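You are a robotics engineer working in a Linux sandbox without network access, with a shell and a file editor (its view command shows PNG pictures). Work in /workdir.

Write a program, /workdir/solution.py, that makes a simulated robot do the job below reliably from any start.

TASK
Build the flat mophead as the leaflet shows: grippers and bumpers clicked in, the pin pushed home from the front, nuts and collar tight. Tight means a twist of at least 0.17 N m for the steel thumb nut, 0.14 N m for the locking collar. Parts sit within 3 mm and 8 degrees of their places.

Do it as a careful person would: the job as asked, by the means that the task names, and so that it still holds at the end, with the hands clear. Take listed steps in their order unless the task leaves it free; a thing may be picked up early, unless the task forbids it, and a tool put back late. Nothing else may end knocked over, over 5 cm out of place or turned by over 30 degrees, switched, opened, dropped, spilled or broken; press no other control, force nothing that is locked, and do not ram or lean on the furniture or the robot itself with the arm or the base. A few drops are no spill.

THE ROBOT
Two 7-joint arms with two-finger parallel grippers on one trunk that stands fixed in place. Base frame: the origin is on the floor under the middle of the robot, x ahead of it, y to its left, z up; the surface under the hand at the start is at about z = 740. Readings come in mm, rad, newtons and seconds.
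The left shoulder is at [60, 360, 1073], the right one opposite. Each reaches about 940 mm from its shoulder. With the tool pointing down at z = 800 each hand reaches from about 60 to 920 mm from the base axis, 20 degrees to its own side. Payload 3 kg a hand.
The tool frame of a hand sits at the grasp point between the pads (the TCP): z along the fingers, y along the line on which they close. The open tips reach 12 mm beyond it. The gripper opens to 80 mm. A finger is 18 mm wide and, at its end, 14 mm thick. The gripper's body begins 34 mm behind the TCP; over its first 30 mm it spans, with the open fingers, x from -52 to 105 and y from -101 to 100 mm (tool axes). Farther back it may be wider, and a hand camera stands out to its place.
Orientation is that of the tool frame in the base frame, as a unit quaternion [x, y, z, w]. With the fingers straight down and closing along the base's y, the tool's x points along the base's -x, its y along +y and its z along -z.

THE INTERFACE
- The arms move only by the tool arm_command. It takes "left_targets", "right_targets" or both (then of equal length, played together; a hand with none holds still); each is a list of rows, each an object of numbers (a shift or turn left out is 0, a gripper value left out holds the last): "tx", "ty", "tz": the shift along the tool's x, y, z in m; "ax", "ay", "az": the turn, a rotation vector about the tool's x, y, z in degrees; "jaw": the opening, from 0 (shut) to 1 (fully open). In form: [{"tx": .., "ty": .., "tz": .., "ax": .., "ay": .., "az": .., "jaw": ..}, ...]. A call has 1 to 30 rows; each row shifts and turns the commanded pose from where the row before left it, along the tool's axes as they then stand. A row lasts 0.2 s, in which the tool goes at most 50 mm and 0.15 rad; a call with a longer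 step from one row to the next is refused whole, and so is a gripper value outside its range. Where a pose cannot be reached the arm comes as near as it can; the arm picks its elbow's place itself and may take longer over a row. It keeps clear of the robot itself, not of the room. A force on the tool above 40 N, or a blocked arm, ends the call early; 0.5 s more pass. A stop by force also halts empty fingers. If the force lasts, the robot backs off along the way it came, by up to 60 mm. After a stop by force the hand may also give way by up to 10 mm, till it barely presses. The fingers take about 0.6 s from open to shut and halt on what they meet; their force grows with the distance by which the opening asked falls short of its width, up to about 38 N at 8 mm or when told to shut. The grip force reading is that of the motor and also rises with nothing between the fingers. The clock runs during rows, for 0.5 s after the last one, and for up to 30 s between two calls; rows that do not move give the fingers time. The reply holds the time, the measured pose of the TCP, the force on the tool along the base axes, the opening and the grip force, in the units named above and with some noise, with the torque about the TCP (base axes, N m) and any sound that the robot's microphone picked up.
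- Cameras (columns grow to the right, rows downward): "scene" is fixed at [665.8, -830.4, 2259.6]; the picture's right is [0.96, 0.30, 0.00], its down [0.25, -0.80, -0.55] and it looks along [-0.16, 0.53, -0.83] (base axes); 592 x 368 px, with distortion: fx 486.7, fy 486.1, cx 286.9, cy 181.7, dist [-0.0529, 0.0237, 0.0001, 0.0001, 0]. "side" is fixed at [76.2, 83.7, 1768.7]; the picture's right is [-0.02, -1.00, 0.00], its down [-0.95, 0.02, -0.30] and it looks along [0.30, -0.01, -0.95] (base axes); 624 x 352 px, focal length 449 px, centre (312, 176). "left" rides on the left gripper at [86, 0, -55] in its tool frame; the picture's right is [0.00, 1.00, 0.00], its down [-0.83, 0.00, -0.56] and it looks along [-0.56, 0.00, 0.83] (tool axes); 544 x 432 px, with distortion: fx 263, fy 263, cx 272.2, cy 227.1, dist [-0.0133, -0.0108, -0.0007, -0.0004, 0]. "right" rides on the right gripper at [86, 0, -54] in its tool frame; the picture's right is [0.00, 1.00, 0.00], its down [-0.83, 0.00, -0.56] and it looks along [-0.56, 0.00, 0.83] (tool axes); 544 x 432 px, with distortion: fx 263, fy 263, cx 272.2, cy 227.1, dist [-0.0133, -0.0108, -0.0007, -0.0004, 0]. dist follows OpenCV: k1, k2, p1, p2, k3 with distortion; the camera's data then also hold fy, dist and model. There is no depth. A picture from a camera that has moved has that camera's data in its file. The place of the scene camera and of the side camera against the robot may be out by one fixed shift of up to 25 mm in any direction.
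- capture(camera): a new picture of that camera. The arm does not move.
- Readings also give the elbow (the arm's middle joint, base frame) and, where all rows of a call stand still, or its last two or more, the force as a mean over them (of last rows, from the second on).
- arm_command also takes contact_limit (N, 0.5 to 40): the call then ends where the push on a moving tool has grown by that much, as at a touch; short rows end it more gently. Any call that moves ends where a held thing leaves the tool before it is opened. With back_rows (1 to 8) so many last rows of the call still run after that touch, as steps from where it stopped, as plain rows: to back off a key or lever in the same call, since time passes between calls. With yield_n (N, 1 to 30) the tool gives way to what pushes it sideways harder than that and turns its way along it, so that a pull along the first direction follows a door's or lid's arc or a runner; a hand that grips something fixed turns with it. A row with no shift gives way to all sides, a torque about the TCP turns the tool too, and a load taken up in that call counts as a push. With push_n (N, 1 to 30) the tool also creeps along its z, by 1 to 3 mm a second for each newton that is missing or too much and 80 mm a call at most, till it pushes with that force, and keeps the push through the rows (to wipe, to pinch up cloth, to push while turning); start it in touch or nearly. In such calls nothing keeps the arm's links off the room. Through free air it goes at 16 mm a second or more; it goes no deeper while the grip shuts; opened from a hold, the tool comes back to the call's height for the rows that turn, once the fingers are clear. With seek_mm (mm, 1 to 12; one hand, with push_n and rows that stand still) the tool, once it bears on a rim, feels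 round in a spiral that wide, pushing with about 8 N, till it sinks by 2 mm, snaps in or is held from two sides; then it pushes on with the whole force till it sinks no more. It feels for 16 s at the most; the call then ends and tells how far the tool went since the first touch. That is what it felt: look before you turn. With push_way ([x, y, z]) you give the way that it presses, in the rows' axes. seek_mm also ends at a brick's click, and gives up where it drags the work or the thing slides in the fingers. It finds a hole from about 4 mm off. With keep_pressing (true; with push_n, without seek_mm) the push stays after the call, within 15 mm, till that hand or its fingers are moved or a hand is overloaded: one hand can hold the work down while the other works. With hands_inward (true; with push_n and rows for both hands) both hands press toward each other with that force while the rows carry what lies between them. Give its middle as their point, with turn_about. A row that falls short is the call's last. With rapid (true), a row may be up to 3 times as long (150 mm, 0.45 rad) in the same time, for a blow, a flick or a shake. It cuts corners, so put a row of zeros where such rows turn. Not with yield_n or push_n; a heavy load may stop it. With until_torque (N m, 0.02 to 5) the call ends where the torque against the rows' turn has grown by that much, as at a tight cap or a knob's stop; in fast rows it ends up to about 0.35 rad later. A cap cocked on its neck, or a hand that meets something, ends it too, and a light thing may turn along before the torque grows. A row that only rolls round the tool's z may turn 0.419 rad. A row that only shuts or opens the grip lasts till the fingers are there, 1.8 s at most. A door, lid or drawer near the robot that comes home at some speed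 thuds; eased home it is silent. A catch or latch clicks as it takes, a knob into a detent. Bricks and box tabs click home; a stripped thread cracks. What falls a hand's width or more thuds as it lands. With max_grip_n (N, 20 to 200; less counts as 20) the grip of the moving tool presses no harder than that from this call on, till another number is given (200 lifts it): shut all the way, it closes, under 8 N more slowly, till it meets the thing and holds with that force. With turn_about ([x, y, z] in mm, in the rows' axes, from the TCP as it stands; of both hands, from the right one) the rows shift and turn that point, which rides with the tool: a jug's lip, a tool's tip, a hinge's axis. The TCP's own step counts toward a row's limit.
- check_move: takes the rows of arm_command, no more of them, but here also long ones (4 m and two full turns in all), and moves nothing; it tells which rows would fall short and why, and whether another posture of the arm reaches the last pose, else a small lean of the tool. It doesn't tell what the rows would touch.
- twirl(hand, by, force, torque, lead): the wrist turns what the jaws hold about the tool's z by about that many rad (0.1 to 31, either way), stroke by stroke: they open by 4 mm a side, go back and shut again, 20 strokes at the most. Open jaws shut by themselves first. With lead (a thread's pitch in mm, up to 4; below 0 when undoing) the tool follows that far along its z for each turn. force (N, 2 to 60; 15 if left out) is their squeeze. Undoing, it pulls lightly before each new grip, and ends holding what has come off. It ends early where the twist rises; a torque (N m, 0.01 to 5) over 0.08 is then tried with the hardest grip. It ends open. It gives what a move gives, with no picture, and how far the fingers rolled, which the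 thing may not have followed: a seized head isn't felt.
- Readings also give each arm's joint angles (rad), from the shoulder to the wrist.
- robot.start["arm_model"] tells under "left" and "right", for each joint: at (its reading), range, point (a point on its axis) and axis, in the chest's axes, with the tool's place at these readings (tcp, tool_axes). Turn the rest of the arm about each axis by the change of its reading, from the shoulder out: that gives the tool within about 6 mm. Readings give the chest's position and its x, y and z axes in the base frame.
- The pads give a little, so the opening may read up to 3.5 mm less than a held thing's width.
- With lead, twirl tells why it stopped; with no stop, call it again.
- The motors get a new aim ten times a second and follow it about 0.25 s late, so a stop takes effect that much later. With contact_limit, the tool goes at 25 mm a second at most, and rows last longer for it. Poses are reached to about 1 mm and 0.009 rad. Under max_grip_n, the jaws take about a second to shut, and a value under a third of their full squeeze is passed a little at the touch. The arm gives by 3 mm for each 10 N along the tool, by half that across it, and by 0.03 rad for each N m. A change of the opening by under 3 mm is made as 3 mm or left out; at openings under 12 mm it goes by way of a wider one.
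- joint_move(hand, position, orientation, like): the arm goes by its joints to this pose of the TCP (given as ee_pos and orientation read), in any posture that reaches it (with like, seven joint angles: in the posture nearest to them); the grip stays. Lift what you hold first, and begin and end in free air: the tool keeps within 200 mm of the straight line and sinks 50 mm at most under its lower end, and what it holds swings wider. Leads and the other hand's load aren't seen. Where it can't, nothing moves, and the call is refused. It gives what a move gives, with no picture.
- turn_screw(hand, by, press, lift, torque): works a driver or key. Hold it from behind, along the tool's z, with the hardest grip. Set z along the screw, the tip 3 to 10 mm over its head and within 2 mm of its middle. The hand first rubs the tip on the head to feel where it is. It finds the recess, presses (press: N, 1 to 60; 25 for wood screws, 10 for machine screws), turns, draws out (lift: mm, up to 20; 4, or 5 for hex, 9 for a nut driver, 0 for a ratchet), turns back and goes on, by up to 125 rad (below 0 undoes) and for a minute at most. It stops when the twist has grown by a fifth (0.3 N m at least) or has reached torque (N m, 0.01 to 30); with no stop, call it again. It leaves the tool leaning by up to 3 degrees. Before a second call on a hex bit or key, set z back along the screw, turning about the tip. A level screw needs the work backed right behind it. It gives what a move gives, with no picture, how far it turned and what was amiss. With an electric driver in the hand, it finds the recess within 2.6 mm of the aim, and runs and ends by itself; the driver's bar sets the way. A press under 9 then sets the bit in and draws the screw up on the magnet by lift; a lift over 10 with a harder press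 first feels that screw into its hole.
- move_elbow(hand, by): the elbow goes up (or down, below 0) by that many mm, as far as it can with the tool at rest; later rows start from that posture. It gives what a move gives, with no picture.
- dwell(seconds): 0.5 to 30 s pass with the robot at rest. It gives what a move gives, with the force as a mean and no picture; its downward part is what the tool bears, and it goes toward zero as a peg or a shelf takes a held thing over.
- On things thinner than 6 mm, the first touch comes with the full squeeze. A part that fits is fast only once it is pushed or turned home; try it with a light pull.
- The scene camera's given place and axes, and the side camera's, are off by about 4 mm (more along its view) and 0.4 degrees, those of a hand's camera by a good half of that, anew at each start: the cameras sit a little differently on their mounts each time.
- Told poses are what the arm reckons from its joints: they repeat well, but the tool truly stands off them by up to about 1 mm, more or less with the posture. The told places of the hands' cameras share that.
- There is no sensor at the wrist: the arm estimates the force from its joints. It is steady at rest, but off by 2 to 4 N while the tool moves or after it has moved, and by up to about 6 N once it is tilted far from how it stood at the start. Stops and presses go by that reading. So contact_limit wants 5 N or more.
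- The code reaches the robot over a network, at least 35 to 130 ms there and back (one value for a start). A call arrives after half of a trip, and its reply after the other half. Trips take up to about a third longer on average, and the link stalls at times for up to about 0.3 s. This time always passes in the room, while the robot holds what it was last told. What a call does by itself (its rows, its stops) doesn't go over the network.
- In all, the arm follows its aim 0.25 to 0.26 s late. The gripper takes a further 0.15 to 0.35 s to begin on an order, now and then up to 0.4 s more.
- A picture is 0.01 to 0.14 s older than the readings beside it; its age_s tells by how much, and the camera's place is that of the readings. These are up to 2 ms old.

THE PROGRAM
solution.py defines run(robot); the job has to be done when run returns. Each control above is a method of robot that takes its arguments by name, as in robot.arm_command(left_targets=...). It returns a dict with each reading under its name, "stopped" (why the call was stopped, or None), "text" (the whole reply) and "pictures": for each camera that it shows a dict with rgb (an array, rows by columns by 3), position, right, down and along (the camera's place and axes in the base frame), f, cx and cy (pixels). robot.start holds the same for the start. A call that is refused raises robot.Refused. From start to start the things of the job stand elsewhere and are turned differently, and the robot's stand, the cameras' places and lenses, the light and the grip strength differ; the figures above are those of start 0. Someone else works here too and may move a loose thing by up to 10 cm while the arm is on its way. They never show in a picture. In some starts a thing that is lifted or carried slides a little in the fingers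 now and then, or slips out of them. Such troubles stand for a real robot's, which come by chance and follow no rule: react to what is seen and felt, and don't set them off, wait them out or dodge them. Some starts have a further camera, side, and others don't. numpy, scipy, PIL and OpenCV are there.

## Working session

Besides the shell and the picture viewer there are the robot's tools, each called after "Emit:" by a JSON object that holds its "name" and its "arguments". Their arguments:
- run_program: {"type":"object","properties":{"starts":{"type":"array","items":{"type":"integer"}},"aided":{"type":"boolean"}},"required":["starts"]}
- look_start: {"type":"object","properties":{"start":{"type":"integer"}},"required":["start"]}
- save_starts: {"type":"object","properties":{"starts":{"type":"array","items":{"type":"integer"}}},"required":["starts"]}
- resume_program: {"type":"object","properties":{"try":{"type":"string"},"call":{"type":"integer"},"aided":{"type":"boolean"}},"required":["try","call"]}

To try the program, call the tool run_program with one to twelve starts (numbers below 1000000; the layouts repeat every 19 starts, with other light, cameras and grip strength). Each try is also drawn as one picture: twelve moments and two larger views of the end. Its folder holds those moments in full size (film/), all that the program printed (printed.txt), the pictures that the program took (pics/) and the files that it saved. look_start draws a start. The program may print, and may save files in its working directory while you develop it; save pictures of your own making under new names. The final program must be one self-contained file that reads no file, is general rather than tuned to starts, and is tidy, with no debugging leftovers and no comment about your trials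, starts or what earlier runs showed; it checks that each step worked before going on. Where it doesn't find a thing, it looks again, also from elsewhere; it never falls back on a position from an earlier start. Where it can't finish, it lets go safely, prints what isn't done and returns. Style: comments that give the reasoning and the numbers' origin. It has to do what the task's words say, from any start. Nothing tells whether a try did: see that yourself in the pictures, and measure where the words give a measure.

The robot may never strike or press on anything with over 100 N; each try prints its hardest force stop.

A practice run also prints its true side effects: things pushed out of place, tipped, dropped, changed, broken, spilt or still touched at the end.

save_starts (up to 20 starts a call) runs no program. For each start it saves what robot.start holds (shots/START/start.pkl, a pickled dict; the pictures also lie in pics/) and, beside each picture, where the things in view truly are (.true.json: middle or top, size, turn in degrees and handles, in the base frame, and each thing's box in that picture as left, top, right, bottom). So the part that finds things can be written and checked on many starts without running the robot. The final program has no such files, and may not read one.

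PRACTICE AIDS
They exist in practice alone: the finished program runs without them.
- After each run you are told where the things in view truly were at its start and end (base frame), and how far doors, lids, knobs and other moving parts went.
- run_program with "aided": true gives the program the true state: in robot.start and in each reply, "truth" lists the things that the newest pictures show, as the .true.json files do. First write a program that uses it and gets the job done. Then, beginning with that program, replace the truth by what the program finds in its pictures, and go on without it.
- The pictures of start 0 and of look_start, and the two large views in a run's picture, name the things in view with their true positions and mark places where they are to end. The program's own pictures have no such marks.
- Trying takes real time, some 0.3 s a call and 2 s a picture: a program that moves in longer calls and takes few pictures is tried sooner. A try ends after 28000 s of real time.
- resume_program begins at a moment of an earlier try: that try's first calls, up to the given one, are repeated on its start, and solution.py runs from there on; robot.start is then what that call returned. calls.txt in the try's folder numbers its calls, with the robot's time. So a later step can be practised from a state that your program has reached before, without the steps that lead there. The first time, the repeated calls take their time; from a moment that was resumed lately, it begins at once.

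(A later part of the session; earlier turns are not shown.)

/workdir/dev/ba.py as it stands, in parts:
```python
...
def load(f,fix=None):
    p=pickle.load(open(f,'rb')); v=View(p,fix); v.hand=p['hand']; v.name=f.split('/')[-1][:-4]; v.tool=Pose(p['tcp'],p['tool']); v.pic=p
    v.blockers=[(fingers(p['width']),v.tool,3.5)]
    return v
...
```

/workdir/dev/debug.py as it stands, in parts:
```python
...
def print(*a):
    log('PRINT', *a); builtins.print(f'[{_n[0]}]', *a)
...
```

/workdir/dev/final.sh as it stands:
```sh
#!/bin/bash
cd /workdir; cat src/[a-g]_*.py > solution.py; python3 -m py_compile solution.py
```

Emit:
{"name": "run_program", "arguments": {"starts": [238,239,240,241,242,243], "aided": true}}

```text
start 238: the program ran to its end; ended at 1613 s after 744 calls; force stops 0; side effects: none; picture: runs/064_start238/film.png
truly, at the start (base frame, mm): bare mop frame middle [585.0, 36.0, 766.0], turned -90.0 degrees; saddle clamp middle [456.0, 208.0, 748.0], turned -14.0 degrees; saddle clamp middle [448.0, -125.0, 748.0], turned -107.0 degrees; swivel fork middle [459.0, 294.0, 762.0], turned -70.0 degrees; pole socket middle [708.0, 46.0, 788.0], turned 76.0 degrees; pivot pin middle [478.0, 1.0, 748.0], turned -167.0 degrees; cloth gripper middle [593.0, 389.0, 747.0], turned 94.0 degrees; cloth gripper middle [528.0, 275.0, 747.0], turned 96.0 degrees; cloth gripper middle [668.0, 213.0, 747.0], turned 73.0 degrees; cloth gripper middle [622.0, 289.0, 747.0], turned 91.0 degrees; end bumper middle [782.0, 256.0, 748.0], turned -68.0 degrees; steel thumb nut middle [456.0, -257.0, 747.0], turned 144.0 degrees; end bumper middle [739.0, -207.0, 748.0], turned -90.0 degrees; steel thumb nut middle [540.0, -242.0, 747.0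], turned 33.0 degrees; locking collar middle [696.0, -83.0, 751.0], turned -51.0 degrees; socket stand middle [620.0, -280.0, 751.0], turned -90.0 degrees
truly, at the end (base frame, mm): bare mop frame middle [582.0, 41.0, 766.0], turned -91.0 degrees; saddle clamp middle [583.0, 93.0, 766.0], turned 89.0 degrees; saddle clamp middle [580.0, -11.0, 766.0], turned -91.0 degrees; swivel fork middle [582.0, 41.0, 772.0], turned -91.0 degrees; pole socket middle [582.0, 42.0, 816.0], turned 89.0 degrees; pivot pin middle [575.0, 42.0, 784.0], turned -92.0 degrees; cloth gripper middle [555.0, -82.0, 758.0], turned 140.0 degrees; cloth gripper middle [608.0, 165.0, 758.0], turned 109.0 degrees; cloth gripper middle [603.0, -83.0, 758.0], turned 41.0 degrees; cloth gripper middle [560.0, 166.0, 758.0], turned 120.0 degrees; end bumper middle [586.0, 217.0, 758.0], turned -91.0 degrees; steel thumb nut middle [583.0, 105.0, 781.0], turned 153.0 degrees; end bumper middle [578.0, -135.0, 758.0], turned -91.0 degrees; steel thumb nut middle [580.0, -23.0, 781.0], turned 45.0 degrees; locking collar middle [582.0, 42.0, 857.0], turned -37.0 degrees; socket stand middle [620.0, -280.0, 751.0], turned -90.0 degrees
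[46] slide pin [ 1.53 -0.05 -1.13] [-0.14  3.65  0.94]
[64] Trouble in fitting cloth gripper 1: DROP gripper.
[263] Trouble in fitting the fork: DROP fork.
[445] Trouble in fitting thumb nut 1: DROP nut.
[744] The mophead is built.
[744] cpu 277 pics 179

start 239: the program ran to its end; ended at 1841 s after 965 calls; force stops 0; side effects: head pin on the floor; picture: runs/064_start239/film.png
truly, at the start (base frame, mm): bare mop frame middle [500.0, 8.0, 766.0], turned -86.0 degrees; saddle clamp middle [613.0, 186.0, 748.0], turned 28.0 degrees; saddle clamp middle [604.0, 83.0, 748.0], turned -60.0 degrees; swivel fork middle [551.0, 407.0, 762.0], turned 141.0 degrees; pole socket middle [658.0, -37.0, 788.0], turned -1.0 degrees; pivot pin middle [388.0, -49.0, 747.0], turned 113.0 degrees; cloth gripper middle [377.0, 309.0, 747.0], turned 91.0 degrees; cloth gripper middle [393.0, 174.0, 747.0], turned 121.0 degrees; cloth gripper middle [456.0, 340.0, 747.0], turned 116.0 degrees; cloth gripper middle [454.0, 268.0, 747.0], turned 112.0 degrees; end bumper middle [600.0, 313.0, 748.0], turned -91.0 degrees; steel thumb nut middle [400.0, -121.0, 747.0], turned 97.0 degrees; end bumper middle [625.0, -303.0, 748.0], turned -105.0 degrees; steel thumb nut middle [416.0, -343.0, 747.0], turned 142.0 degrees; locking collar middle [654.0, -103.0, 751.0], turned 97.0 degrees; pin rest middle [392.0, 10.0, 747.0], turned -90.0 degrees
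truly, at the end (base frame, mm): bare mop frame middle [498.0, 8.0, 766.0], turned -86.0 degrees; saddle clamp middle [501.0, -43.0, 766.0], turned -86.0 degrees; saddle clamp middle [494.0, 60.0, 766.0], turned 94.0 degrees; swivel fork middle [497.0, 9.0, 772.0], turned 94.0 degrees; pole socket middle [497.0, 9.0, 816.0], turned 94.0 degrees; pivot pin middle [288.0, -474.0, 7.0], turned 141.0 degrees; cloth gripper middle [482.0, -117.0, 758.0], turned 19.0 degrees; cloth gripper middle [530.0, -114.0, 758.0], turned 64.0 degrees; cloth gripper middle [465.0, 130.0, 758.0], turned 105.0 degrees; cloth gripper middle [513.0, 134.0, 758.0], turned -95.0 degrees; end bumper middle [485.0, 184.0, 758.0], turned -86.0 degrees; steel thumb nut middle [502.0, -56.0, 781.0], turned 98.0 degrees; end bumper middle [510.0, -167.0, 758.0], turned -86.0 degrees; steel thumb nut middle [493.0, 72.0, 781.0], turned 174.0 degrees; locking collar middle [670.0, -107.0, 751.0], turned 99.0 degrees; socket stand middle [520.0, -280.0, 751.0], turned -90.0 degrees
[44] Trouble in fitting cloth gripper 1: DROP gripper.
[240] Trouble in fitting bumper 1: DROP bumper.
[339] Trouble in fitting the fork: DROP fork.
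[629] Trouble in fitting the socket: DROP socket.
[758] Trouble in fitting the pin: the pin is not where it was.
[791] Trouble in fitting the pin: the part was not found, or no hand can get at it.
[821] Trouble in fitting the pin: the part was not found, or no hand can get at it.
[849] Trouble in fitting the pin: the part was not found, or no hand can get at it.
[879] Trouble in fitting the pin: the part was not found, or no hand can get at it.
[907] Trouble in fitting the pin: the part was not found, or no hand can get at it.
[937] Trouble in fitting the pin: the part was not found, or no hand can get at it.
[965] Trouble in fitting the pin: the part was not found, or no hand can get at it.
[965] Not done: fitting the pin, fitting the collar.
[965] cpu 814 pics 310

start 240: the program ran to its end; ended at 2127 s after 1029 calls; force stops 0; side effects: none; picture: runs/064_start240/film.png
truly, at the start (base frame, mm): bare mop frame middle [522.0, -10.0, 766.0], turned -91.0 degrees; saddle clamp middle [464.0, 411.0, 748.0], turned -77.0 degrees; saddle clamp middle [354.0, 135.0, 748.0], turned 90.0 degrees; swivel fork middle [414.0, 125.0, 762.0], turned -112.0 degrees; pole socket middle [334.0, -74.0, 788.0], turned -136.0 degrees; pivot pin middle [403.0, -10.0, 751.0], turned -88.0 degrees; cloth gripper middle [370.0, 208.0, 747.0], turned 110.0 degrees; cloth gripper middle [394.0, 276.0, 747.0], turned 51.0 degrees; cloth gripper middle [625.0, 252.0, 747.0], turned 82.0 degrees; cloth gripper middle [516.0, 325.0, 747.0], turned 96.0 degrees; end bumper middle [679.0, 327.0, 748.0], turned 3.0 degrees; steel thumb nut middle [336.0, -171.0, 747.0], turned 88.0 degrees; end bumper middle [697.0, -272.0, 748.0], turned -97.0 degrees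; steel thumb nut middle [461.0, -345.0, 747.0], turned 22.0 degrees; locking collar middle [626.0, -65.0, 751.0], turned 104.0 degrees; socket stand middle [520.0, -280.0, 751.0], turned -90.0 degrees
truly, at the end (base frame, mm): bare mop frame middle [514.0, -9.0, 766.0], turned -92.0 degrees; saddle clamp middle [513.0, -61.0, 766.0], turned -92.0 degrees; saddle clamp middle [516.0, 43.0, 766.0], turned 88.0 degrees; swivel fork middle [515.0, -8.0, 772.0], turned -92.0 degrees; pole socket middle [515.0, -8.0, 816.0], turned -92.0 degrees; pivot pin middle [508.0, -8.0, 784.0], turned -92.0 degrees; cloth gripper middle [535.0, -133.0, 758.0], turned 139.0 degrees; cloth gripper middle [487.0, -132.0, 758.0], turned -25.0 degrees; cloth gripper middle [494.0, 116.0, 758.0], turned 84.0 degrees; cloth gripper middle [542.0, 115.0, 758.0], turned 101.0 degrees; end bumper middle [519.0, 167.0, 758.0], turned 89.0 degrees; steel thumb nut middle [516.0, 55.0, 781.0], turned -155.0 degrees; end bumper middle [510.0, -185.0, 758.0], turned -92.0 degrees; steel thumb nut middle [513.0, -73.0, 781.0], turned 49.0 degrees; locking collar middle [515.0, -8.0, 857.0], turned 162.0 degrees; socket stand middle [520.0, -280.0, 751.0], turned -90.0 degrees
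[61] Trouble in fitting cloth gripper 2: the cloth gripper is not where it was.
[182] Trouble in fitting bumper 1: DROP bumper.
[222] Trouble in fitting bumper 1: something is in the way at the bumper.
[369] Trouble in fitting the fork: the fork has slipped from the fingers.
[442] Trouble in fitting clamp 1: DROP clamp.
[518] Trouble in fitting clamp 2: the clamp has shifted far in the fingers.
[719] Trouble in fitting the socket: DROP socket.
[758] Trouble in fitting the socket: something is in the way at the socket.
[878] Trouble in fitting the pin: the pin has slipped from the fingers.
[1029] The mophead is built.
[1029] cpu 1059 pics 293

start 241: the program ran to its end; ended at 2333 s after 1155 calls; force stops 0; side effects: none; picture: runs/064_start241/film.png
truly, at the start (base frame, mm): bare mop frame middle [599.0, -12.0, 766.0], turned -94.0 degrees; saddle clamp middle [479.0, 151.0, 748.0], turned 82.0 degrees; saddle clamp middle [652.0, -389.0, 748.0], turned -151.0 degrees; swivel fork middle [714.0, 72.0, 762.0], turned 112.0 degrees; pole socket middle [475.0, -314.0, 788.0], turned 11.0 degrees; pivot pin middle [506.0, -44.0, 747.0], turned -6.0 degrees; cloth gripper middle [546.0, 386.0, 747.0], turned 81.0 degrees; cloth gripper middle [577.0, 217.0, 747.0], turned 70.0 degrees; cloth gripper middle [473.0, 321.0, 747.0], turned 123.0 degrees; cloth gripper middle [602.0, 343.0, 747.0], turned 98.0 degrees; end bumper middle [699.0, 290.0, 748.0], turned -125.0 degrees; steel thumb nut middle [503.0, -142.0, 747.0], turned -110.0 degrees; end bumper middle [798.0, -262.0, 748.0], turned -74.0 degrees; steel thumb nut middle [545.0, -342.0, 747.0], turned 113.0 degrees; locking collar middle [702.0, -100.0, 751.0], turned 52.0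 degrees; socket stand middle [620.0, -280.0, 751.0], turned -90.0 degrees
truly, at the end (base frame, mm): bare mop frame middle [605.0, -13.0, 766.0], turned -93.0 degrees; saddle clamp middle [608.0, 38.0, 766.0], turned 87.0 degrees; saddle clamp middle [602.0, -65.0, 766.0], turned -93.0 degrees; swivel fork middle [605.0, -14.0, 772.0], turned 87.0 degrees; pole socket middle [605.0, -14.0, 816.0], turned 85.0 degrees; pivot pin middle [598.0, -13.0, 784.0], turned -95.0 degrees; cloth gripper middle [574.0, -136.0, 758.0], turned 76.0 degrees; cloth gripper middle [636.0, 109.0, 758.0], turned 77.0 degrees; cloth gripper middle [622.0, -139.0, 758.0], turned 120.0 degrees; cloth gripper middle [588.0, 112.0, 758.0], turned 96.0 degrees; end bumper middle [615.0, 162.0, 758.0], turned -93.0 degrees; steel thumb nut middle [601.0, -77.0, 781.0], turned -54.0 degrees; end bumper middle [595.0, -189.0, 758.0], turned -94.0 degrees; steel thumb nut middle [609.0, 51.0, 781.0], turned 135.0 degrees; locking collar middle [605.0, -14.0, 857.0], turned -45.0 degrees; socket stand middle [620.0, -280.0, 751.0], turned -90.0 degrees
[214] Trouble in fitting the fork: DROP fork.
[355] Trouble in fitting clamp 1: DROP clamp.
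[408] slide clamp [-3.91 -0.   -0.58] [0.3  2.87 0.2 ]
[416] Trouble in fitting clamp 1: the jaws shut on 0.0 mm, not on the clamp.
[531] Trouble in fitting clamp 1: the thumb nut is not where it was.
[619] Trouble in fitting thumb nut 1: DROP nut.
[715] Trouble in fitting thumb nut 2: the part was not found, or no hand can get at it.
[885] Trouble in fitting the socket: DROP socket.
[1063] Trouble in fitting the collar: DROP collar.
[1111] slide collar [-0.4   0.05  1.02] [-0.07 -2.5  -0.01]
[1155] The mophead is built.
[1155] cpu 1087 pics 321

start 242: the program ran to its end; ended at 1680 s after 829 calls; force stops 1, the hardest at 40 N; side effects: none; picture: runs/064_start242/film.png
truly, at the start (base frame, mm): bare mop frame middle [653.0, 64.0, 766.0], turned -95.0 degrees; saddle clamp middle [788.0, 124.0, 748.0], turned 84.0 degrees; saddle clamp middle [802.0, -324.0, 748.0], turned -104.0 degrees; swivel fork middle [793.0, 206.0, 762.0], turned -145.0 degrees; pole socket middle [588.0, -181.0, 761.0], turned 93.0 degrees; pivot pin middle [543.0, -46.0, 751.0], turned -89.0 degrees; cloth gripper middle [548.0, 393.0, 747.0], turned 105.0 degrees; cloth gripper middle [542.0, 260.0, 747.0], turned 105.0 degrees; cloth gripper middle [701.0, 422.0, 747.0], turned 99.0 degrees; cloth gripper middle [621.0, 304.0, 747.0], turned 75.0 degrees; end bumper middle [807.0, 331.0, 748.0], turned -83.0 degrees; steel thumb nut middle [543.0, -184.0, 747.0], turned 113.0 degrees; end bumper middle [838.0, -216.0, 748.0], turned -90.0 degrees; steel thumb nut middle [629.0, -289.0, 747.0], turned 60.0 degrees; locking collar middle [801.0, -15.0, 751.0], turned -170.0 degrees; pin rest middle [543.0, -46.0, 747.0], turned -89.0 degrees
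truly, at the end (base frame, mm): bare mop frame middle [657.0, 55.0, 766.0], turned -95.0 degrees; saddle clamp middle [661.0, 106.0, 766.0], turned 85.0 degrees; saddle clamp middle [652.0, 3.0, 766.0], turned -95.0 degrees; swivel fork middle [657.0, 54.0, 772.0], turned 85.0 degrees; pole socket middle [657.0, 54.0, 816.0], turned -96.0 degrees; pivot pin middle [650.0, 55.0, 784.0], turned -96.0 degrees; cloth gripper middle [644.0, 180.0, 758.0], turned 99.0 degrees; cloth gripper middle [691.0, 176.0, 758.0], turned 111.0 degrees; cloth gripper middle [622.0, -67.0, 758.0], turned 94.0 degrees; cloth gripper middle [670.0, -71.0, 758.0], turned 71.0 degrees; end bumper middle [672.0, 230.0, 758.0], turned -95.0 degrees; steel thumb nut middle [662.0, 119.0, 781.0], turned -121.0 degrees; end bumper middle [641.0, -120.0, 758.0], turned -95.0 degrees; steel thumb nut middle [651.0, -9.0, 781.0], turned 8.0 degrees; locking collar middle [657.0, 54.0, 857.0], turned -55.0 degrees; socket stand middle [673.0, -196.0, 751.0], turned -75.0 degrees
[105] Trouble in fitting cloth gripper 1: the cloth gripper is not where it was.
[250] Trouble in fitting bumper 1: DROP bumper.
[343] Trouble in fitting the fork: DROP fork.
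[605] Trouble in fitting the socket: DROP socket.
[701] slide pin [ 0.69 -0.14 -0.86] [ 1.08 -0.36 -0.79]
[736] Trouble in fitting the collar: DROP collar.
[829] The mophead is built.
[829] cpu 934 pics 212

start 243: the program ran to its end; ended at 3029 s after 1387 calls; force stops 1, the hardest at 40 N; side effects: none; picture: runs/064_start243/film.png
truly, at the start (base frame, mm): bare mop frame middle [649.0, 88.0, 766.0], turned -95.0 degrees; saddle clamp middle [726.0, 422.0, 748.0], turned -155.0 degrees; saddle clamp middle [579.0, -151.0, 748.0], turned -9.0 degrees; swivel fork middle [516.0, -24.0, 762.0], turned -60.0 degrees; pole socket middle [811.0, -142.0, 788.0], turned -15.0 degrees; pivot pin middle [511.0, 131.0, 751.0], turned -124.0 degrees; cloth gripper middle [705.0, 326.0, 747.0], turned -88.0 degrees; cloth gripper middle [520.0, 335.0, 747.0], turned 15.0 degrees; cloth gripper middle [615.0, 383.0, 747.0], turned 101.0 degrees; cloth gripper middle [749.0, 260.0, 747.0], turned 79.0 degrees; end bumper middle [802.0, 347.0, 748.0], turned -72.0 degrees; steel thumb nut middle [682.0, -144.0, 747.0], turned 55.0 degrees; end bumper middle [759.0, -265.0, 748.0], turned -96.0 degrees; steel thumb nut middle [553.0, -282.0, 747.0], turned -2.0 degrees; locking collar middle [754.0, -55.0, 751.0], turned 55.0 degrees; socket stand middle [670.0, -230.0, 751.0], turned -90.0 degrees
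truly, at the end (base frame, mm): bare mop frame middle [649.0, 87.0, 766.0], turned -95.0 degrees; saddle clamp middle [654.0, 139.0, 766.0], turned 85.0 degrees; saddle clamp middle [644.0, 35.0, 766.0], turned -94.0 degrees; swivel fork middle [649.0, 87.0, 772.0], turned 85.0 degrees; pole socket middle [649.0, 87.0, 816.0], turned 85.0 degrees; pivot pin middle [642.0, 87.0, 784.0], turned -96.0 degrees; cloth gripper middle [614.0, -35.0, 758.0], turned -93.0 degrees; cloth gripper middle [636.0, 212.0, 758.0], turned 9.0 degrees; cloth gripper middle [684.0, 208.0, 757.0], turned 96.0 degrees; cloth gripper middle [662.0, -39.0, 758.0], turned 61.0 degrees; end bumper middle [665.0, 262.0, 758.0], turned 86.0 degrees; steel thumb nut middle [654.0, 151.0, 781.0], turned -44.0 degrees; end bumper middle [633.0, -89.0, 758.0], turned -95.0 degrees; steel thumb nut middle [643.0, 23.0, 781.0], turned 6.0 degrees; locking collar middle [649.0, 87.0, 857.0], turned 65.0 degrees; pin rest middle [510.0, 131.0, 747.0], turned -124.0 degrees
[44] Trouble in fitting cloth gripper 1: DROP gripper.
[188] Trouble in fitting bumper 1: DROP bumper.
[291] Trouble in fitting the fork: DROP fork.
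[338] Trouble in fitting the fork: the fork has slipped from the fingers.
[502] Trouble in fitting thumb nut 1: DROP nut.
[605] Trouble in fitting thumb nut 1: the thumb nut is not where it was.
[774] Trouble in fitting the socket: DROP socket.
[808] Trouble in fitting the socket: the part was not found, or no hand can get at it.
[920] Trouble in fitting the socket: the part was not found, or no hand can get at it.
[950] Trouble in fitting the socket: the part was not found, or no hand can get at it.
[991] Trouble in fitting the socket: the tips do not meet the socket.
[1037] Trouble in fitting the socket: the socket is not where it was.
[1298] slide pin [ 1.64 -0.03 -1.24] [ 0.94 -0.68 -0.81]
[1387] The mophead is built.
[1387] cpu 2568 pics 429
```

```bash
cd /workdir && export OMP_NUM_THREADS=1 && cat dev/lg.py | head -30; python3 - <<'E'
import glob,pickle,os
fs=sorted(glob.glob('runs/064_start239/**/truth*.pkl',recursive=True))
last=None
for f in fs:
    t=pickle.load(open(f,'rb'))
    for th in t:
        if 'pin' in th.get('name','') and 'rest' not in th['name']:
            k=th.get('middle') or th.get('top')
            s=(tuple(round(x) for x in k))
            if s!=last: print(os.path.basename(f),s,th.get('turn'))
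            last=s
E
```

```text
import sys,re,glob
def rundir(r):
    a,_,b=str(r).partition('/'); return glob.glob(f'/workdir/runs/{int(a):03d}_start{b or "*"}')[0]
d=rundir(sys.argv[1]); a,b=int(sys.argv[2]),int(sys.argv[3]); pat=sys.argv[4] if len(sys.argv)>4 else ''
for l in open(d+'/log.txt'):
    m=re.match(r'\[(\d+) t\d+\] (.*)',l)
    if not m: print(l.rstrip()[:200]); continue
    if a<=int(m[1])<=b and re.search(pat,l):
        s=re.sub(r'np.float64','',m[2]).strip()
        s=re.sub(r'stopped in row (\d+) \(\w+ hand\): ',r'STOP\1 ',s).replace('the force on the tool changed by as much as was asked','touch').replace('the torque grew by the amount asked','torque')
        s=re.sub(r'; the commanded pose.*','',s); s=re.sub(r'(\w+)<[\w<]+',r'\1',s); s=re.sub(r' +',' ',s)
        s=re.sub(r'(\d\.\d\d\d)\d+',r'\1',s); s=re.sub(r'the \w+ tool went since the first touch','went',s).replace('stopped: the twist at the wrist rose to the torque asked for','TIGHT').replace('fingers rolled','rolled')
        s=s.replace('; yaw','').replace(', lean','').replace(',','').replace("'",'').replace('contact_limit','cl').replace('until_torque','ut').replace('max_grip_n','mg').replace('share ','').replace('-0. ','0 ').replace('0. ','0 ')
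        s=re.sub(r' g[\d.]+','',s); s=re.sub(r' Mz-?[\d.]+','',s)
        print(m[1],s[:int(sys.argv[5]) if len(sys.argv)>5 else 170])Traceback (most recent call last):
  File "<stdin>", line 9, in <module>
TypeError: 'NoneType' object is not iterable
```

```bash
cd /workdir && export OMP_NUM_THREADS=1 && python3 - <<'E'
import glob,pickle,os
fs=sorted(glob.glob('runs/064_start239/**/truth*.pkl',recursive=True))
t=pickle.load(open(fs[0],'rb')); print(t[0])
last=None
for f in fs:
    t=pickle.load(open(f,'rb'))
    for th in t:
        if 'pivot' in str(th):
            s=str({k:v for k,v in th.items() if k not in('box','size','name','handles')})[:150]
            if s!=last: print(os.path.basename(f),s)
            last=s
E
python3 dev/lg.py 64/239 700 760 'PLAN|PRINT|SURV|STOP|stopped' 260
```

```text
{'name': 'bare mop frame', 'centre': [500.0, 8.0, 766.0], 'size': [380.0, 90.0, 52.0], 'yaw': -86.0, 'tilt': 0, 'foot_top_z': [740.0, 791.0]}
truth0005.pkl {'centre': [388.0, -49.0, 747.0], 'yaw': 113.0, 'tilt': 6, 'foot_top_z': [736.0, 757.0]}
truth0758.pkl {'centre': [305.0, -102.0, 747.0], 'yaw': 169.0, 'tilt': 68, 'foot_top_z': [736.0, 758.0]}
truth0763.pkl {'centre': [288.0, -474.0, 7.0], 'yaw': 141.0, 'tilt': 172, 'foot_top_z': [-4.0, 18.0]}
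726 SURVEY frame (497.9 8.4 740.0 -86.3 0.0) leaf (715.0 -5.0 740.0 -88.5 0.0) ((305.0) (-492.5) (512.5)) {1: (537.5)} [(collar (668.6 -106.0 740.0 0.0 0.0)) (pin (394.8 -46.1 748.3 -153.6 8.7)) (socket (639.4 92.4 740.0 85.0 0.0))] clutter [array([ 520 -275.]) ar
726 PLAN socket (socket (0.2) left grasp (639.4 92.4 812.0 -95.0 0.0) w 31.7 seat (0.0 0.0 28.5 -0.0 0.0) tool (497.9 8.4 840.5 -86.3 0.0) tipped False (639.4 92.4 740.0 -95.0 0.0))
743 lower L 23 {cl: 5} (499.5 6.9 867.2 -86.5 0.3) F[-1. 0.2 0.7] w31.5 STOP6 touch
750 PLAN pin (pin (25.0) right grasp (401.9 -42.6 756.2 26.4 0.0) w 13.5 seat (0.0 -14.4 44.0 90.0 0.0) tool (548.3 -357.4 754.5 0.0 2.7) tipped False (394.8 -46.1 748.3 -153.6 8.7))
758 PRINT Trouble in fitting the pin: the pin is not where it was.
```

```bash
cd /workdir && export OMP_NUM_THREADS=1 && python3 dev/lg.py 64/239 743 765 '' 230; ls runs/064_start239/truth07[4-6]*; cat dev/c1.py | head -30
```

```text
743 lower L 23 {cl: 5} (499.5 6.9 867.2 -86.5 0.3) F[-1. 0.2 0.7] w31.5 STOP6 touch
744 lower L 8 {push_n: 8} (499.8 6.6 867.1 -86.5 0.4) F[-1.1 0.7 6.8] w31.5
745 lower L 1 (498.6 7.5 865.8 -86.5 0.2) F[ 0.8 -0.4 -1.1] w31.5
746 lower L 8 {push_n: 8 seek_mm: 4} (495.5 9.2 838.4 -88.1 0.5) F[-1.2 -3.2 10 ] w31.5 went: [-3.9 2.3 -1.7]
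747 let_go L 1 (495.5 9.2 838.4 -88.1 0.5) F[-0.2 0.1 0.4] w41.4
748 mount L 6 (495.0 10.4 883.5 -88.1 0.3) F[-0.5 -0.5 -1.2] w41.4
749 mount L 2 (495.1 9.2 887.8 -88.1 0.5) F[-0.6 -0.7 -0.6] w41.4
750 FIT refit_frame frame (497.1 7.9 739.3 -86.0 0.0) 0.87 n 148 d [ 0.38 -0.87 -0.69 -0.02 -0.01 0.33]
750 FIT inspect socket (496.5 8.6 768.3 -85.8 0.2) 0.77 n 100 d [-0.73 -0.48 -0.23 0.12 -0.17 0.15]
750 STEP fitting the pin
750 PLAN pin (pin (25.0) right grasp (401.9 -42.6 756.2 26.4 0.0) w 13.5 seat (0.0 -14.4 44.0 90.0 0.0) tool (548.3 -357.4 754.5 0.0 2.7) tipped False (394.8 -46.1 748.3 -153.6 8.7))
751 try_routes L 3 (495.7 10.1 970.5 -88.1 0.5) F[ 0.5 -0.5 -1.7] w41.4
752 try_routes L J (439.8 370.4 1034.7 0.3 19.8) F[ 0.4 -0.4 -1. ] w41.4
753 try_routes L 1 {cl: 12} (439.9 370.3 1035.9 -0.5 20.3) F[-0.4 -0.7 -0.9] w41.4
754 try_routes R J (401.8 -42.8 871.3 26.5 0.3) F[ 0.1 -0.6 1.7] w80.2
755 approach R 1 (401.9 -42.5 871.1 26.3 0.2) F[ 0.2 -0.3 1.4] w25.8
756 FIT refit pin (394.7 -45.7 747.6 -156.9 7.1) 0.91 n 76 d [ 0.09 -0.44 -0.73 0 -1.58 -3.29]
756 FIT refit pin (394.7 -45.7 747.7 -156.9 6.9) 0.91 n 76 d [ 0.08 -0.45 -0.68 0 -1.74 -3.29]
757 approach R 3 (401.6 -42.4 800.5 23.4 1.6) F[ 0.2 -0.5 1.1] w25.8
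758 FIT refit pin (394.7 -45.8 747.6 -157.8 7.1) 0.01 n 105 d [-0.02 0.13 0.02 0 0.03 -0.92]
758 FIT refit pin (394.7 -45.6 747.6 -157.3 7.1) 0.01 n 104 d [0 -0.03 -0.01 0 0 -0.43]
758 FIT refit pin (390.9 -47.3 747.1 -156.9 7.1) 0.01 n 106 d [ 0.14 0.08 0 0 0.01 0.4 ]
758 FIT refit pin (397.5 -44.5 747.9 -157.0 7.2) 0.01 n 100 d [ 0.89 0.03 -0.06 0 0.08 0.29]
758 FIT refit pin (396.3 -49.6 747.5 -156.7 7.1) 0.00 n 107 d [ 0.05 0.29 -0.01 0 0.01 0.61]
758 FIT refit pin (393.5 -41.5 747.8 -157.3 7.0) 0.01 n 103 d [-0.53 -0.31 0.04 0 -0.06 0.01]
758 FIT refit pin (394.6 -45.7 747.6 -157.8 11.1) 0.01 n 103 d [ 0.03 0.03 0.02 0 0.06 -0.52]
758 FIT refit pin (394.6 -45.8 747.6 -157.3 3.1) 0.01 n 105 d [ 0.07 0.11 -0.01 0 -0.05 -0.07]
758 FIT refit pin (394.5 -45.5 747.6 -149.8 7.1) 0.01 n 107 d [ 0.04 -0.22 -0.01 0 0.01 -0.43]
758 FIT refit pin (394.7 -46.6 747.5 -165.0 7.2) 0.01 n 106 d [ 0.18 0.95 -0.02 0 0.06 0.21]
758 FIT refit pin (390.9 -47.3 747.1 -156.9 7.1) 0.01 n 106 d [ 0.14 0.08 0 0 0.01 0.4 ]
758 FIT refit pin (397.5 -44.5 747.9 -157.0 7.2) 0.01 n 100 d [ 0.89 0.03 -0.06 0 0.08 0.29]
758 FIT refit pin (396.3 -49.6 747.5 -156.7 7.1) 0.00 n 107 d [ 0.05 0.29 -0.01 0 0.01 0.61]
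758 FIT refit pin (393.5 -41.5 747.8 -157.3 7.0) 0.01 n 103 d [-0.53 -0.31 0.04 0 -0.06 0.01]
758 FIT refit pin (394.6 -45.7 747.6 -157.8 11.1) 0.01 n 103 d [ 0.03 0.03 0.02 0 0.06 -0.52]
758 FIT refit pin (394.6 -45.8 747.6 -157.3 3.1) 0.01 n 105 d [ 0.07 0.11 -0.01 0 -0.05 -0.07]
758 FIT refit pin (394.5 -45.5 747.6 -149.8 7.1) 0.01 n 107 d [ 0.04 -0.22 -0.01 0 0.01 -0.43]
758 FIT refit pin (394.7 -46.6 747.5 -165.0 7.2) 0.01 n 106 d [ 0.18 0.95 -0.02 0 0.06 0.21]
758 PRINT Trouble in fitting the pin: the pin is not where it was.
758 STEP fitting the pin
759 stand_clear R 1 (401.6 -42.4 800.2 23.4 1.6) F[ 0 -0.5 1.2] w31.9 heard: thud thud
760 stand_clear R 2 (401.9 -43.3 850.5 23.4 1.6) F[ 0 -0.6 0.4] w31.9
761 try_routes R J (439.7 -369.8 1034.7 0.1 19.8) F[ 0.3 -0.3 1.6] w31.9
762 survey L 1 (440.1 370.0 1035.8 -0.5 20.3) F[ 0.5 -0.4 -0.3] w79.4
764 survey L J (439.7 249.8 1034.7 -0.1 32.0) F[ 0.5 -1.3 -0.6] w79.4
runs/064_start239/truth0741.pkl
runs/064_start239/truth0750.pkl
runs/064_start239/truth0756.pkl
runs/064_start239/truth0758.pkl
runs/064_start239/truth0763.pkl
runs/064_start239/truth0765.pkl
runs/064_start239/truth0767.pkl
runs/064_start239/truth0769.pkl
# c1.py RUN:call:x,y,z ... zoom on a place in a view
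exec(open('/workdir/dev/lib.py').read())
ims=[]
for a in sys.argv[1:]:
    r,n,c,*rest=a.split(':'); n=max(int(f[-8:-4]) for f in glob.glob(rundir(r)+"/v0*.pkl") if int(f[-8:-4])<=int(n)); v=runview(r,n); h=int(rest[0]) if rest else 60
    px=np.clip(v.project(np.array(eval(c),float)).astype(int),h,v.size-h)
    ims.append(zoom(v,(*(px-h),*(px+h)),400,[],f'{r}:{n}',0.6))
tile(ims,3)
```

```bash
cd /workdir && cp -r src keep/src_064 && dev/final.sh && python3 dev/unused.py; cat src/a_geo.py
```

```text
unused top: ['run']
unused attrs: []
outline 118 {'eye'}
enter 191 {'eye', 'grow'}
outline 194 {'eye'}
undefined: set()
trailing ws: [] triple blank: 0
"""Builds the flat mophead in the leaflet's order, with two arms and their hand cameras.

The hands first look over the whole table and find the frame, the leaflet and each part by its
colour and outline. For each part a planner then picks the hand, the grip and a clear way. The part
is measured again from near by and in the jaws, and goes into its seat by feel. Every step is
checked, by a click, a torque, a depth or a look. After a trouble the hands lay down what they
hold, look round anew, and go on with what remains to be done.
"""

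import copy
import functools
import itertools
from collections import Counter, namedtuple

import cv2
import numpy as np
from scipy.spatial.transform import Rotation


# ---------------------------------------------------------------------------------------------
# Geometry. Lengths are in mm and angles in degrees, unless a name says otherwise.
# ---------------------------------------------------------------------------------------------

def rot(axis, degrees):
    return cv2.Rodrigues(np.eye(3)['xyz'.index(axis)] * np.radians(degrees))[0]


def turn_of(matrix):
    """The rotation vector of a matrix, in degrees."""
    return np.degrees(Rotation.from_matrix(matrix).as_rotvec())


def wrap(angle, period=360.0):
    return (angle + period / 2) % period - period / 2


def norm(vector):
    return float(np.linalg.norm(vector))


class Pose:
    """A rigid placement: outer = R @ inner + p."""

    def __init__(self, p=(0, 0, 0), R=None):
        self.p = np.array(p, float)
        self.R = np.eye(3) if R is None else np.array(R, float)

    def __matmul__(self, other):
        return Pose(self.R @ other.p + self.p, self.R @ other.R)

    def __call__(self, points):
        return np.asarray(points, float) @ self.R.T + self.p

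    @property
    def inv(self):
        return Pose(-self.R.T @ self.p, self.R.T)

    @property
    def yaw(self):
        """Taken from the y axis, which stays level when a tool tilts forward."""
        return float(np.degrees(np.arctan2(-self.R[0, 1], self.R[1, 1])))

    def moved(self, shift):
        return Pose(self.p + shift, self.R)

    def raised(self, by):
        return self.moved((0, 0, by))

    def at_height(self, z):
        return Pose((*self.p[:2], z), self.R)

    def nudged(self, by):
        """Shifted by by[:3] and turned by by[3:], both in its own axes."""
        return self @ Pose(by[:3], cv2.Rodrigues(np.radians(by[3:6]))[0])

    def to(self, other):
        """The nudge that takes this pose to the other."""
        step = self.inv @ other
        return np.r_[step.p, turn_of(step.R)]


def level(x, y, z, yaw=0.0):
    return Pose((x, y, z), rot('z', yaw))


def downward(p, yaw=0.0, tilt=0.0):
    """A tool pose with the fingers down, tilted away from the camera's side by tilt."""
    return Pose(p, rot('z', yaw) @ rot('y', 180 - tilt))


def spaced(lo, hi, step):
    count = max(1, int(round((hi - lo) / step)))
    return lo + (np.arange(count) + 0.5) * (hi - lo) / count


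class Box:
    """A box along a part's axes. The tone names its colour; drawn tells if its edges are matched."""

    def __init__(self, x, y, z, tone='grey', drawn=True):
        self.lo, self.hi = np.sort(np.array([x, y, z], float), axis=1).T
        self.tone, self.drawn = tone, drawn

    def enter(self, eye, rays, grow=0.0):
        """How far along each ray the solid begins (inf for a miss)."""
        rays = np.where(np.abs(rays) < 1e-9, 1e-9, rays)
        a, b = (self.lo - grow - eye) / rays, (self.hi + grow - eye) / rays
        near, far = np.minimum(a, b).max(1), np.maximum(a, b).min(1)
        return np.where((near < far) & (far > 0), near, np.inf)

    def distance(self, points):
        out = np.maximum(self.lo - points, points - self.hi)
        return np.linalg.norm(np.maximum(out, 0), axis=1) + np.minimum(out.max(1), 0)

    @property
    def corners(self):
        return mesh(*zip(self.lo, self.hi))

    def outline(self, eye, step):
        """Points along the edges, and the edges' directions there."""
        points, tangents = [], []
        for k in range(3):
            i, j = (k + 1) % 3, (k + 2) % 3
            along = spaced(self.lo[k], self.hi[k], step)
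            for a, b in itertools.product((self.lo, self.hi), repeat=2):
                edge = np.empty((len(along), 3))
                edge[:, i], edge[:, j], edge[:, k] = a[i], b[j], along
                points.append(edge)
                tangents.append(np.tile(np.eye(3)[k], (len(along), 1)))
        return np.vstack(points), np.vstack(tangents)


class Round:
    """A cylinder along one of a part's axes; with a bore it is a tube."""

    def __init__(self, axis, at, radius, span, tone='grey', drawn=True, bore=0.0):
        self.k = 'xyz'.index(axis)
        self.across = [i for i in range(3) if i != self.k]
        self.at, self.radius, self.span = np.array(at, float), radius, np.sort(span)
        self.tone, self.drawn, self.bore = tone, drawn, bore

    def _within(self, eye, rays, radius):
        e, d = eye[self.across] - self.at, rays[:, self.across]
        a, b = (d * d).sum(1) + 1e-12, d @ e
        root = np.sqrt(np.maximum(b * b - a * (e @ e - radius * radius), 0))
        return (-b - root) / a, (-b + root) / a

    def enter(self, eye, rays, grow=0.0):
        d = np.where(np.abs(rays[:, self.k]) < 1e-9, 1e-9, rays[:, self.k])
        a, b = (self.span[0] - grow - eye[self.k]) / d, (self.span[1] + grow - eye[self.k]) / d
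        near, far = self._within(eye, rays, self.radius + grow)
        near, far = np.maximum(near, np.minimum(a, b)), np.minimum(far, np.maximum(a, b))
        if self.bore:
            first, last = self._within(eye, rays, self.bore - grow)
            near = np.where((first < near) & (near < last), last, near)
        return np.where((near < far) & (far > 0), near, np.inf)

    def _lift(self, across, along):
        points = np.empty((len(across), 3))
        points[:, self.across], points[:, self.k] = across, along
        return points

    def rims(self, step):
        points, tangents = [], []
        for radius in filter(None, (self.radius, self.bore)):
            angle = spaced(0, 2 * np.pi, min(step / radius, 0.5))
            ring = np.c_[np.cos(angle), np.sin(angle)]
            for end in self.span:
                points.append(self._lift(self.at + radius * ring, end))
                tangents.append(self._lift(ring[:, ::-1] * [-1, 1], 0))
        return points, tangents

    def outline(self, eye, step):
        """The rims, and the two lines along which the eye's rays graze the side."""
        points, tangents = self.rims(step)
        e = eye[self.across] - self.at
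        half = np.arccos(min(1.0, self.radius / (np.hypot(*e) + 1e-9)))
        along = spaced(*self.span, step)
        for angle in np.arctan2(e[1], e[0]) + np.array([-half, half]):
            graze = self.at + self.radius * np.array([np.cos(angle), np.sin(angle)])
            points.append(self._lift(np.tile(graze, (len(along), 1)), along))
            tangents.append(self._lift(np.zeros((len(along), 2)), 1))
        return np.vstack(points), np.vstack(tangents)


class Hole(Round):
    """A narrow bore, of which only the mouths are seen."""

    def __init__(self, axis, at, radius, span):
        super().__init__(axis, at, radius, span, 'hole')

    def enter(self, eye, rays, grow=0.0):
        return np.full(len(rays), np.inf)

    def outline(self, eye, step):
        return tuple(map(np.vstack, self.rims(step / 2)))


class Groove(Box):
    """A recess, of which only the edges are seen."""

    enter = Hole.enter


class Placed:
    """A solid of one part, as it sits on another."""

    def __init__(self, solid, pose, drawn):
        self.solid, self.pose, self.back = solid, pose, pose.inv
        self.tone, self.drawn = solid.tone, solid.drawn and drawn

    def enter(self, eye, rays, grow=0.0):
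        return self.solid.enter(self.back(eye), rays @ self.pose.R, grow)

    def outline(self, eye, step):
        points, tangents = self.solid.outline(self.back(eye), step)
        return self.pose(points), tangents @ self.pose.R.T


def first_hit(solids, eye, rays, grow=0.0):
    """How far along each ray the nearest solid lies, and which one that is."""
    depth = np.array([solid.enter(eye, rays, grow) for solid in solids])
    return depth.min(0), depth.argmin(0)


def mesh(*axes):
    return np.stack(np.meshgrid(*axes, indexing='ij'), -1).reshape(-1, len(axes))


def skin(shape, pose, step):
    """Points on a shape's edges and on the faces that show from above, with their tones."""
    eye = pose.inv(pose.p + (0, 1, 1e5))
    edges = [pose(solid.outline(eye, step)[0]) for solid in shape]
    which = np.concatenate([np.full(len(edge), k) for k, edge in enumerate(edges)])
    edges = np.vstack(edges)
    rays = pose.inv(mesh(*(spaced(lo, hi, step) for lo, hi in zip(edges.min(0)[:2], edges.max(0))), pose.p[2:])) - eye
    depth, hit = first_hit(shape, eye, rays)
    met = np.isfinite(depth)
    tones = np.array([solid.tone for solid in shape])[np.r_[which, hit[met]]]
    return np.vstack([edges, pose(eye + rays[met] * depth[met, None])]), tones


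# ---------------------------------------------------------------------------------------------
# The parts, as measured in close pictures. Each has its origin under its middle, as it stands
# on the table. The frame's x runs along it, and its y points to the back.
# ---------------------------------------------------------------------------------------------

TABLE = 740.0               # as the task gives it; every descent is guarded by force
SIDES = (1, -1)
ROUND, GREY = ('gripper', 'nut', 'collar'), ('clamp', 'nut')
CORNERS = tuple(itertools.product(SIDES, SIDES))
PLATE = 10.0                # the frame's thickness
BLOCK_TOP = 24.0            # the top of the blocks that carry the studs
STUD_X, STUD_TOP = 64.0, 51.0
RING_X, RING_Y, RING_TOP = 124.0, 24.0, 14.0
PEG_X, PEG_Y, PEG_TOP = 176.0, 26.0, 17.0
CLAMP_HOLE = 12.5           # from the clamp's middle
CHEEK, FORK_TOP, FORK_FLOOR, FORK_HOLE = 14.4, 44.8, 18.5, 34.0
PIN_HEAD, PIN_SHAFT = 17.3, 32.2    # the pin's origin is on its axis, under the head; x to the tip

SHAPES = {
    'frame': [Box((-190, 190), (-45, 45), (0, PLATE), drawn=False)]
    + [Box((s * 42.15, s * 77.85), (-9.85, 9.85), (PLATE, BLOCK_TOP - 0.1), 'black') for s in SIDES]
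    + [Round('z', (s * STUD_X, 0), 3, (BLOCK_TOP - 0.1, STUD_TOP), drawn=False) for s in SIDES]
    + [Round('z', (s * RING_X, t * RING_Y), 14.4, (PLATE, RING_TOP), 'black', bore=10.65) for s, t in CORNERS]
    + [Box((s * 22.6, s * 37.85), (t * 5.6, t * 9.9), (PLATE, BLOCK_TOP - 0.1), 'black') for s, t in CORNERS]
    + [Round('z', (s * PEG_X, t * PEG_Y), 4, (PLATE, PEG_TOP), drawn=False) for s, t in CORNERS],
    'gripper': [Round('z', (0, 0), 14.3, (5.5, 14.2), 'blue'), Round('z', (0, 0), 10, (0, 5.5), 'blue', drawn=False)],
    'bumper': [Box((-13.85, 13.85), (-46.8, 46.8), (0.4, 14.9), 'yellow')],
    'fork': [Box((-21.65, 21.65), (-14.2, 14.2), (0.3, 17), 'green'), Round('x', (0, 8.9), 4.8, (-37.1, 37.1), 'green')]
    + [Box((-13.8, 13.8), (s * 7.5, s * CHEEK), (17, FORK_TOP - 0.2), 'green') for s in SIDES]
    + [Hole('y', (0, FORK_HOLE), 4.5, (s * 7.5, s * CHEEK)) for s in SIDES],
    'clamp': [Box((-26.3, 26.3), (-14.35, 14.35), (0, 16.8)), Hole('z', (CLAMP_HOLE, 0), 3.75, (6, 16.8))],
    'nut': [Round('z', (0, 0), 12, (4, 13.9)), Round('z', (0, 0), 7.2, (0, 4)), Hole('z', (0, 0), 3.25, (0, 13.9))],
    'socket': [Box((-11.8, 11.8), (-6.85, 6.85), (0, 33.3), 'black'), Hole('y', (0, 15.4), 4.35, (-6.85, 6.85)),
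               Round('z', (0, 0), 15.7, (33.3, 77.8), 'black'), Round('z', (0, 0), 13.9, (77.8, 95), 'black')],
    'pin': [Round('x', (0, 0), 7.2, (-PIN_HEAD, 0), 'red'), Round('x', (0, 0), 3.95, (0, PIN_SHAFT - 0.5))],
    'collar': [Round('z', (0, 0), 19.65, (0.2, 21.7), 'red', bore=15.2)],
    # An A3 board that leans back by 27 degrees on a prop; its origin is under the middle of its foot.
    'leaflet': [Placed(Box((-210, 210), (0, 4), (0, 297)), Pose(R=rot('x', -27)), False),
                Box((-210, 210), (10, 193), (0, 5), drawn=False)],
}

# By its outline, each of these parts looks much the same when turned over. What tells it then is the end of
# the stem, the peg holes, the channel or the hub. The number is the share of edges that these marks must add:
# midway between what they add where they show and what they add by chance.
UNDERSIDES = {'gripper': (0.27, [Hole('z', (0, 0), 10.2, (0, 7))]),
              'bumper': (0.15, [Hole('z', (0, s * PEG_Y), 4, (0.4, 7)) for s in SIDES]),
              'clamp': (0.6, [Groove((-26, 26), (s * 10.5, s * 10.5), (0, 0)) for s in SIDES]),
              'nut': (0.2, [Round('z', (0, 0), 7.2, (0, 4))])}


@functools.cache
def middle_of(kind):
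    points = skin(SHAPES[kind], Pose(), 5)[0]
    return (points.min(0) + points.max(0)) / 2


# height: of the TCP over the part's base (the pin's axis); it keeps the tips 2 to 3 mm off what lies below.
# entry: how deep the part goes in. push: in N; a click takes up to 22. seats: its places in the frame's axes.
# holds: the hand's yaw and place on the part, and the width that the jaws then read; the best comes first.
# The order of the parts is the leaflet's.
Part = namedtuple('Part', 'name height entry push seats holds')
PARTS = {
    'gripper': Part('cloth gripper', 18, 4, 26, [level(s * RING_X, t * RING_Y, PLATE) for s, t in CORNERS],
                    [(0, 0, 0, 27.5)]),
    'bumper': Part('bumper', 15, 7, 26, [level(s * PEG_X, 0, PLATE) for s in SIDES],
                   [(90, 0, y, 27.4) for y in (0, 16, -16, 36, -36)]),
    'fork': Part('fork', 39, 14, 8, [level(0, 0, PLATE)], [(0, 0, 0, 28.7), (90, 0, 11, 27.5), (90, 0, -11, 27.5)]),
    'clamp': Part('clamp', 15, 33.5, 8, [level(s * (STUD_X - CLAMP_HOLE), 0, 17.5, 90 - 90 * s) for s in SIDES],
                  [(yaw, x, 0, 28.5) for x in (0, 14, -14) for yaw in (0, 180)]
                  + [(yaw, 0, 0, 52.4) for yaw in (90, 270)]),
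    'nut': Part('thumb nut', 15.5, 10.5, 8, [level(s * STUD_X, 0, 34.5) for s in SIDES], [(0, 0, 0, 23.8)]),
    'socket': Part('socket', 72, 26.5, 8, [level(0, 0, PLATE + FORK_FLOOR)],
                   [(yaw, 0, 0, 31.7) for yaw in range(0, 180, 30)]),
    'pin': Part('pin', 6.7, PIN_SHAFT, 13, [level(0, -CHEEK, PLATE + FORK_HOLE, 90)],
                [(180, 0, 0, 13.5), (0, 0, 0, 13.5)]),
    'collar': Part('collar', 19, 9.5, 8, [level(0, 0, 106)], [(0, 0, 0, 38.9)]),
}
FORK_SEAT, SOCKET_SEAT, PIN_SEAT = (PARTS[kind].seats[0] for kind in ('fork', 'socket', 'pin'))
# Where a part can be pinched however it lies: a pose whose y is the line on which the jaws close, and their width.
FLAT = rot('x', 90)
PINCHES = {'gripper': [(level(0, 0, 9), 27.5), (Pose((0, 0, 7), FLAT), 13.5)],
           'nut': [(level(0, 0, 9), 23.8), (Pose((0, 0, 7), FLAT), 13.4)],
           'collar': [(level(0, 0, 11), 38.9)],
           'bumper': [pinch for y in (0, 20, 38)
                      for pinch in ((level(0, y, 7.6, 90), 27.4), (Pose((0, y, 7.6), FLAT), 14))],
           # By its faces the clamp is taken over a side wall, for a pad would sink into its channel.
           'clamp': [(level(x, 0, 8.4), 28.5) for x in (0, 16, -16)] + [(level(0, 0, 8.4, 90), 52.4)]
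           + [(Pose((x, s * 11, 8.4), FLAT), 16.3) for x in (0, 14, -14) for s in SIDES],
           'fork': [(level(0, 0, 33), 28.7), (level(0, 0, 9), 28.4), (level(0, 11, 33, 90), 29)],
           'socket': [(level(0, 0, z, yaw), 31.7) for z in (58, 42, 72) for yaw in range(0, 180, 15)]
           + [(level(0, 0, 20), 13.2), (level(0, 0, 20, 90), 23.2)]}
CLICKED = {'gripper': 14.2, 'bumper': 14.9}     # the parts that click in, and their heights

# length: how far the part is screwed down. height: of the TCP over its final base, such that the pads
# have it all the way. tight: the task's least twist in N m.
Thread = namedtuple('Thread', 'pitch length height tight')
THREADS = {'nut': Thread(1.0, 6.0, 17, 0.17), 'collar': Thread(3.0, 8.5, 20, 0.14)}


def fingers(width):
    """The fingers at an opening, in tool axes: the pad with its holder, and the stem above."""
    return [Box(x, (s * (width / 2 + lo), s * (width / 2 + hi)), z)
            for s in SIDES for x, lo, hi, z in (((-9, 9), 0, 14.5, (-6, 10.5)), ((-10.5, 10.5), 9, 21, (-18, -4)),
                                                ((-10.5, 10.5), 12, 27, (-40, -18)))]


def hand(width):
    """Fingers, body, the box at its back and the camera with its strut, as they show in the pictures."""
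    return fingers(width) + [Box((-21, 21), (-101, 101), (-50, -34)), Box((-32, 32), (-103, 103), (-110, -44)),
                             Box((-52, -31), (-18, 18), (-82, -36)), Box((72, 106), (-46, 46), (-88, -44)),
                             Box((30, 75), (-20, 20), (-100, -66))]


def lowest(tool, boxes):
    return min(tool(box.corners)[:, 2].min() for box in boxes)


BODY = hand(0)[6:]
HAND_CORNERS = np.vstack([box.corners for box in hand(80)])
TIPS = 12.4     # how far the shut tips reach beyond the TCP
```

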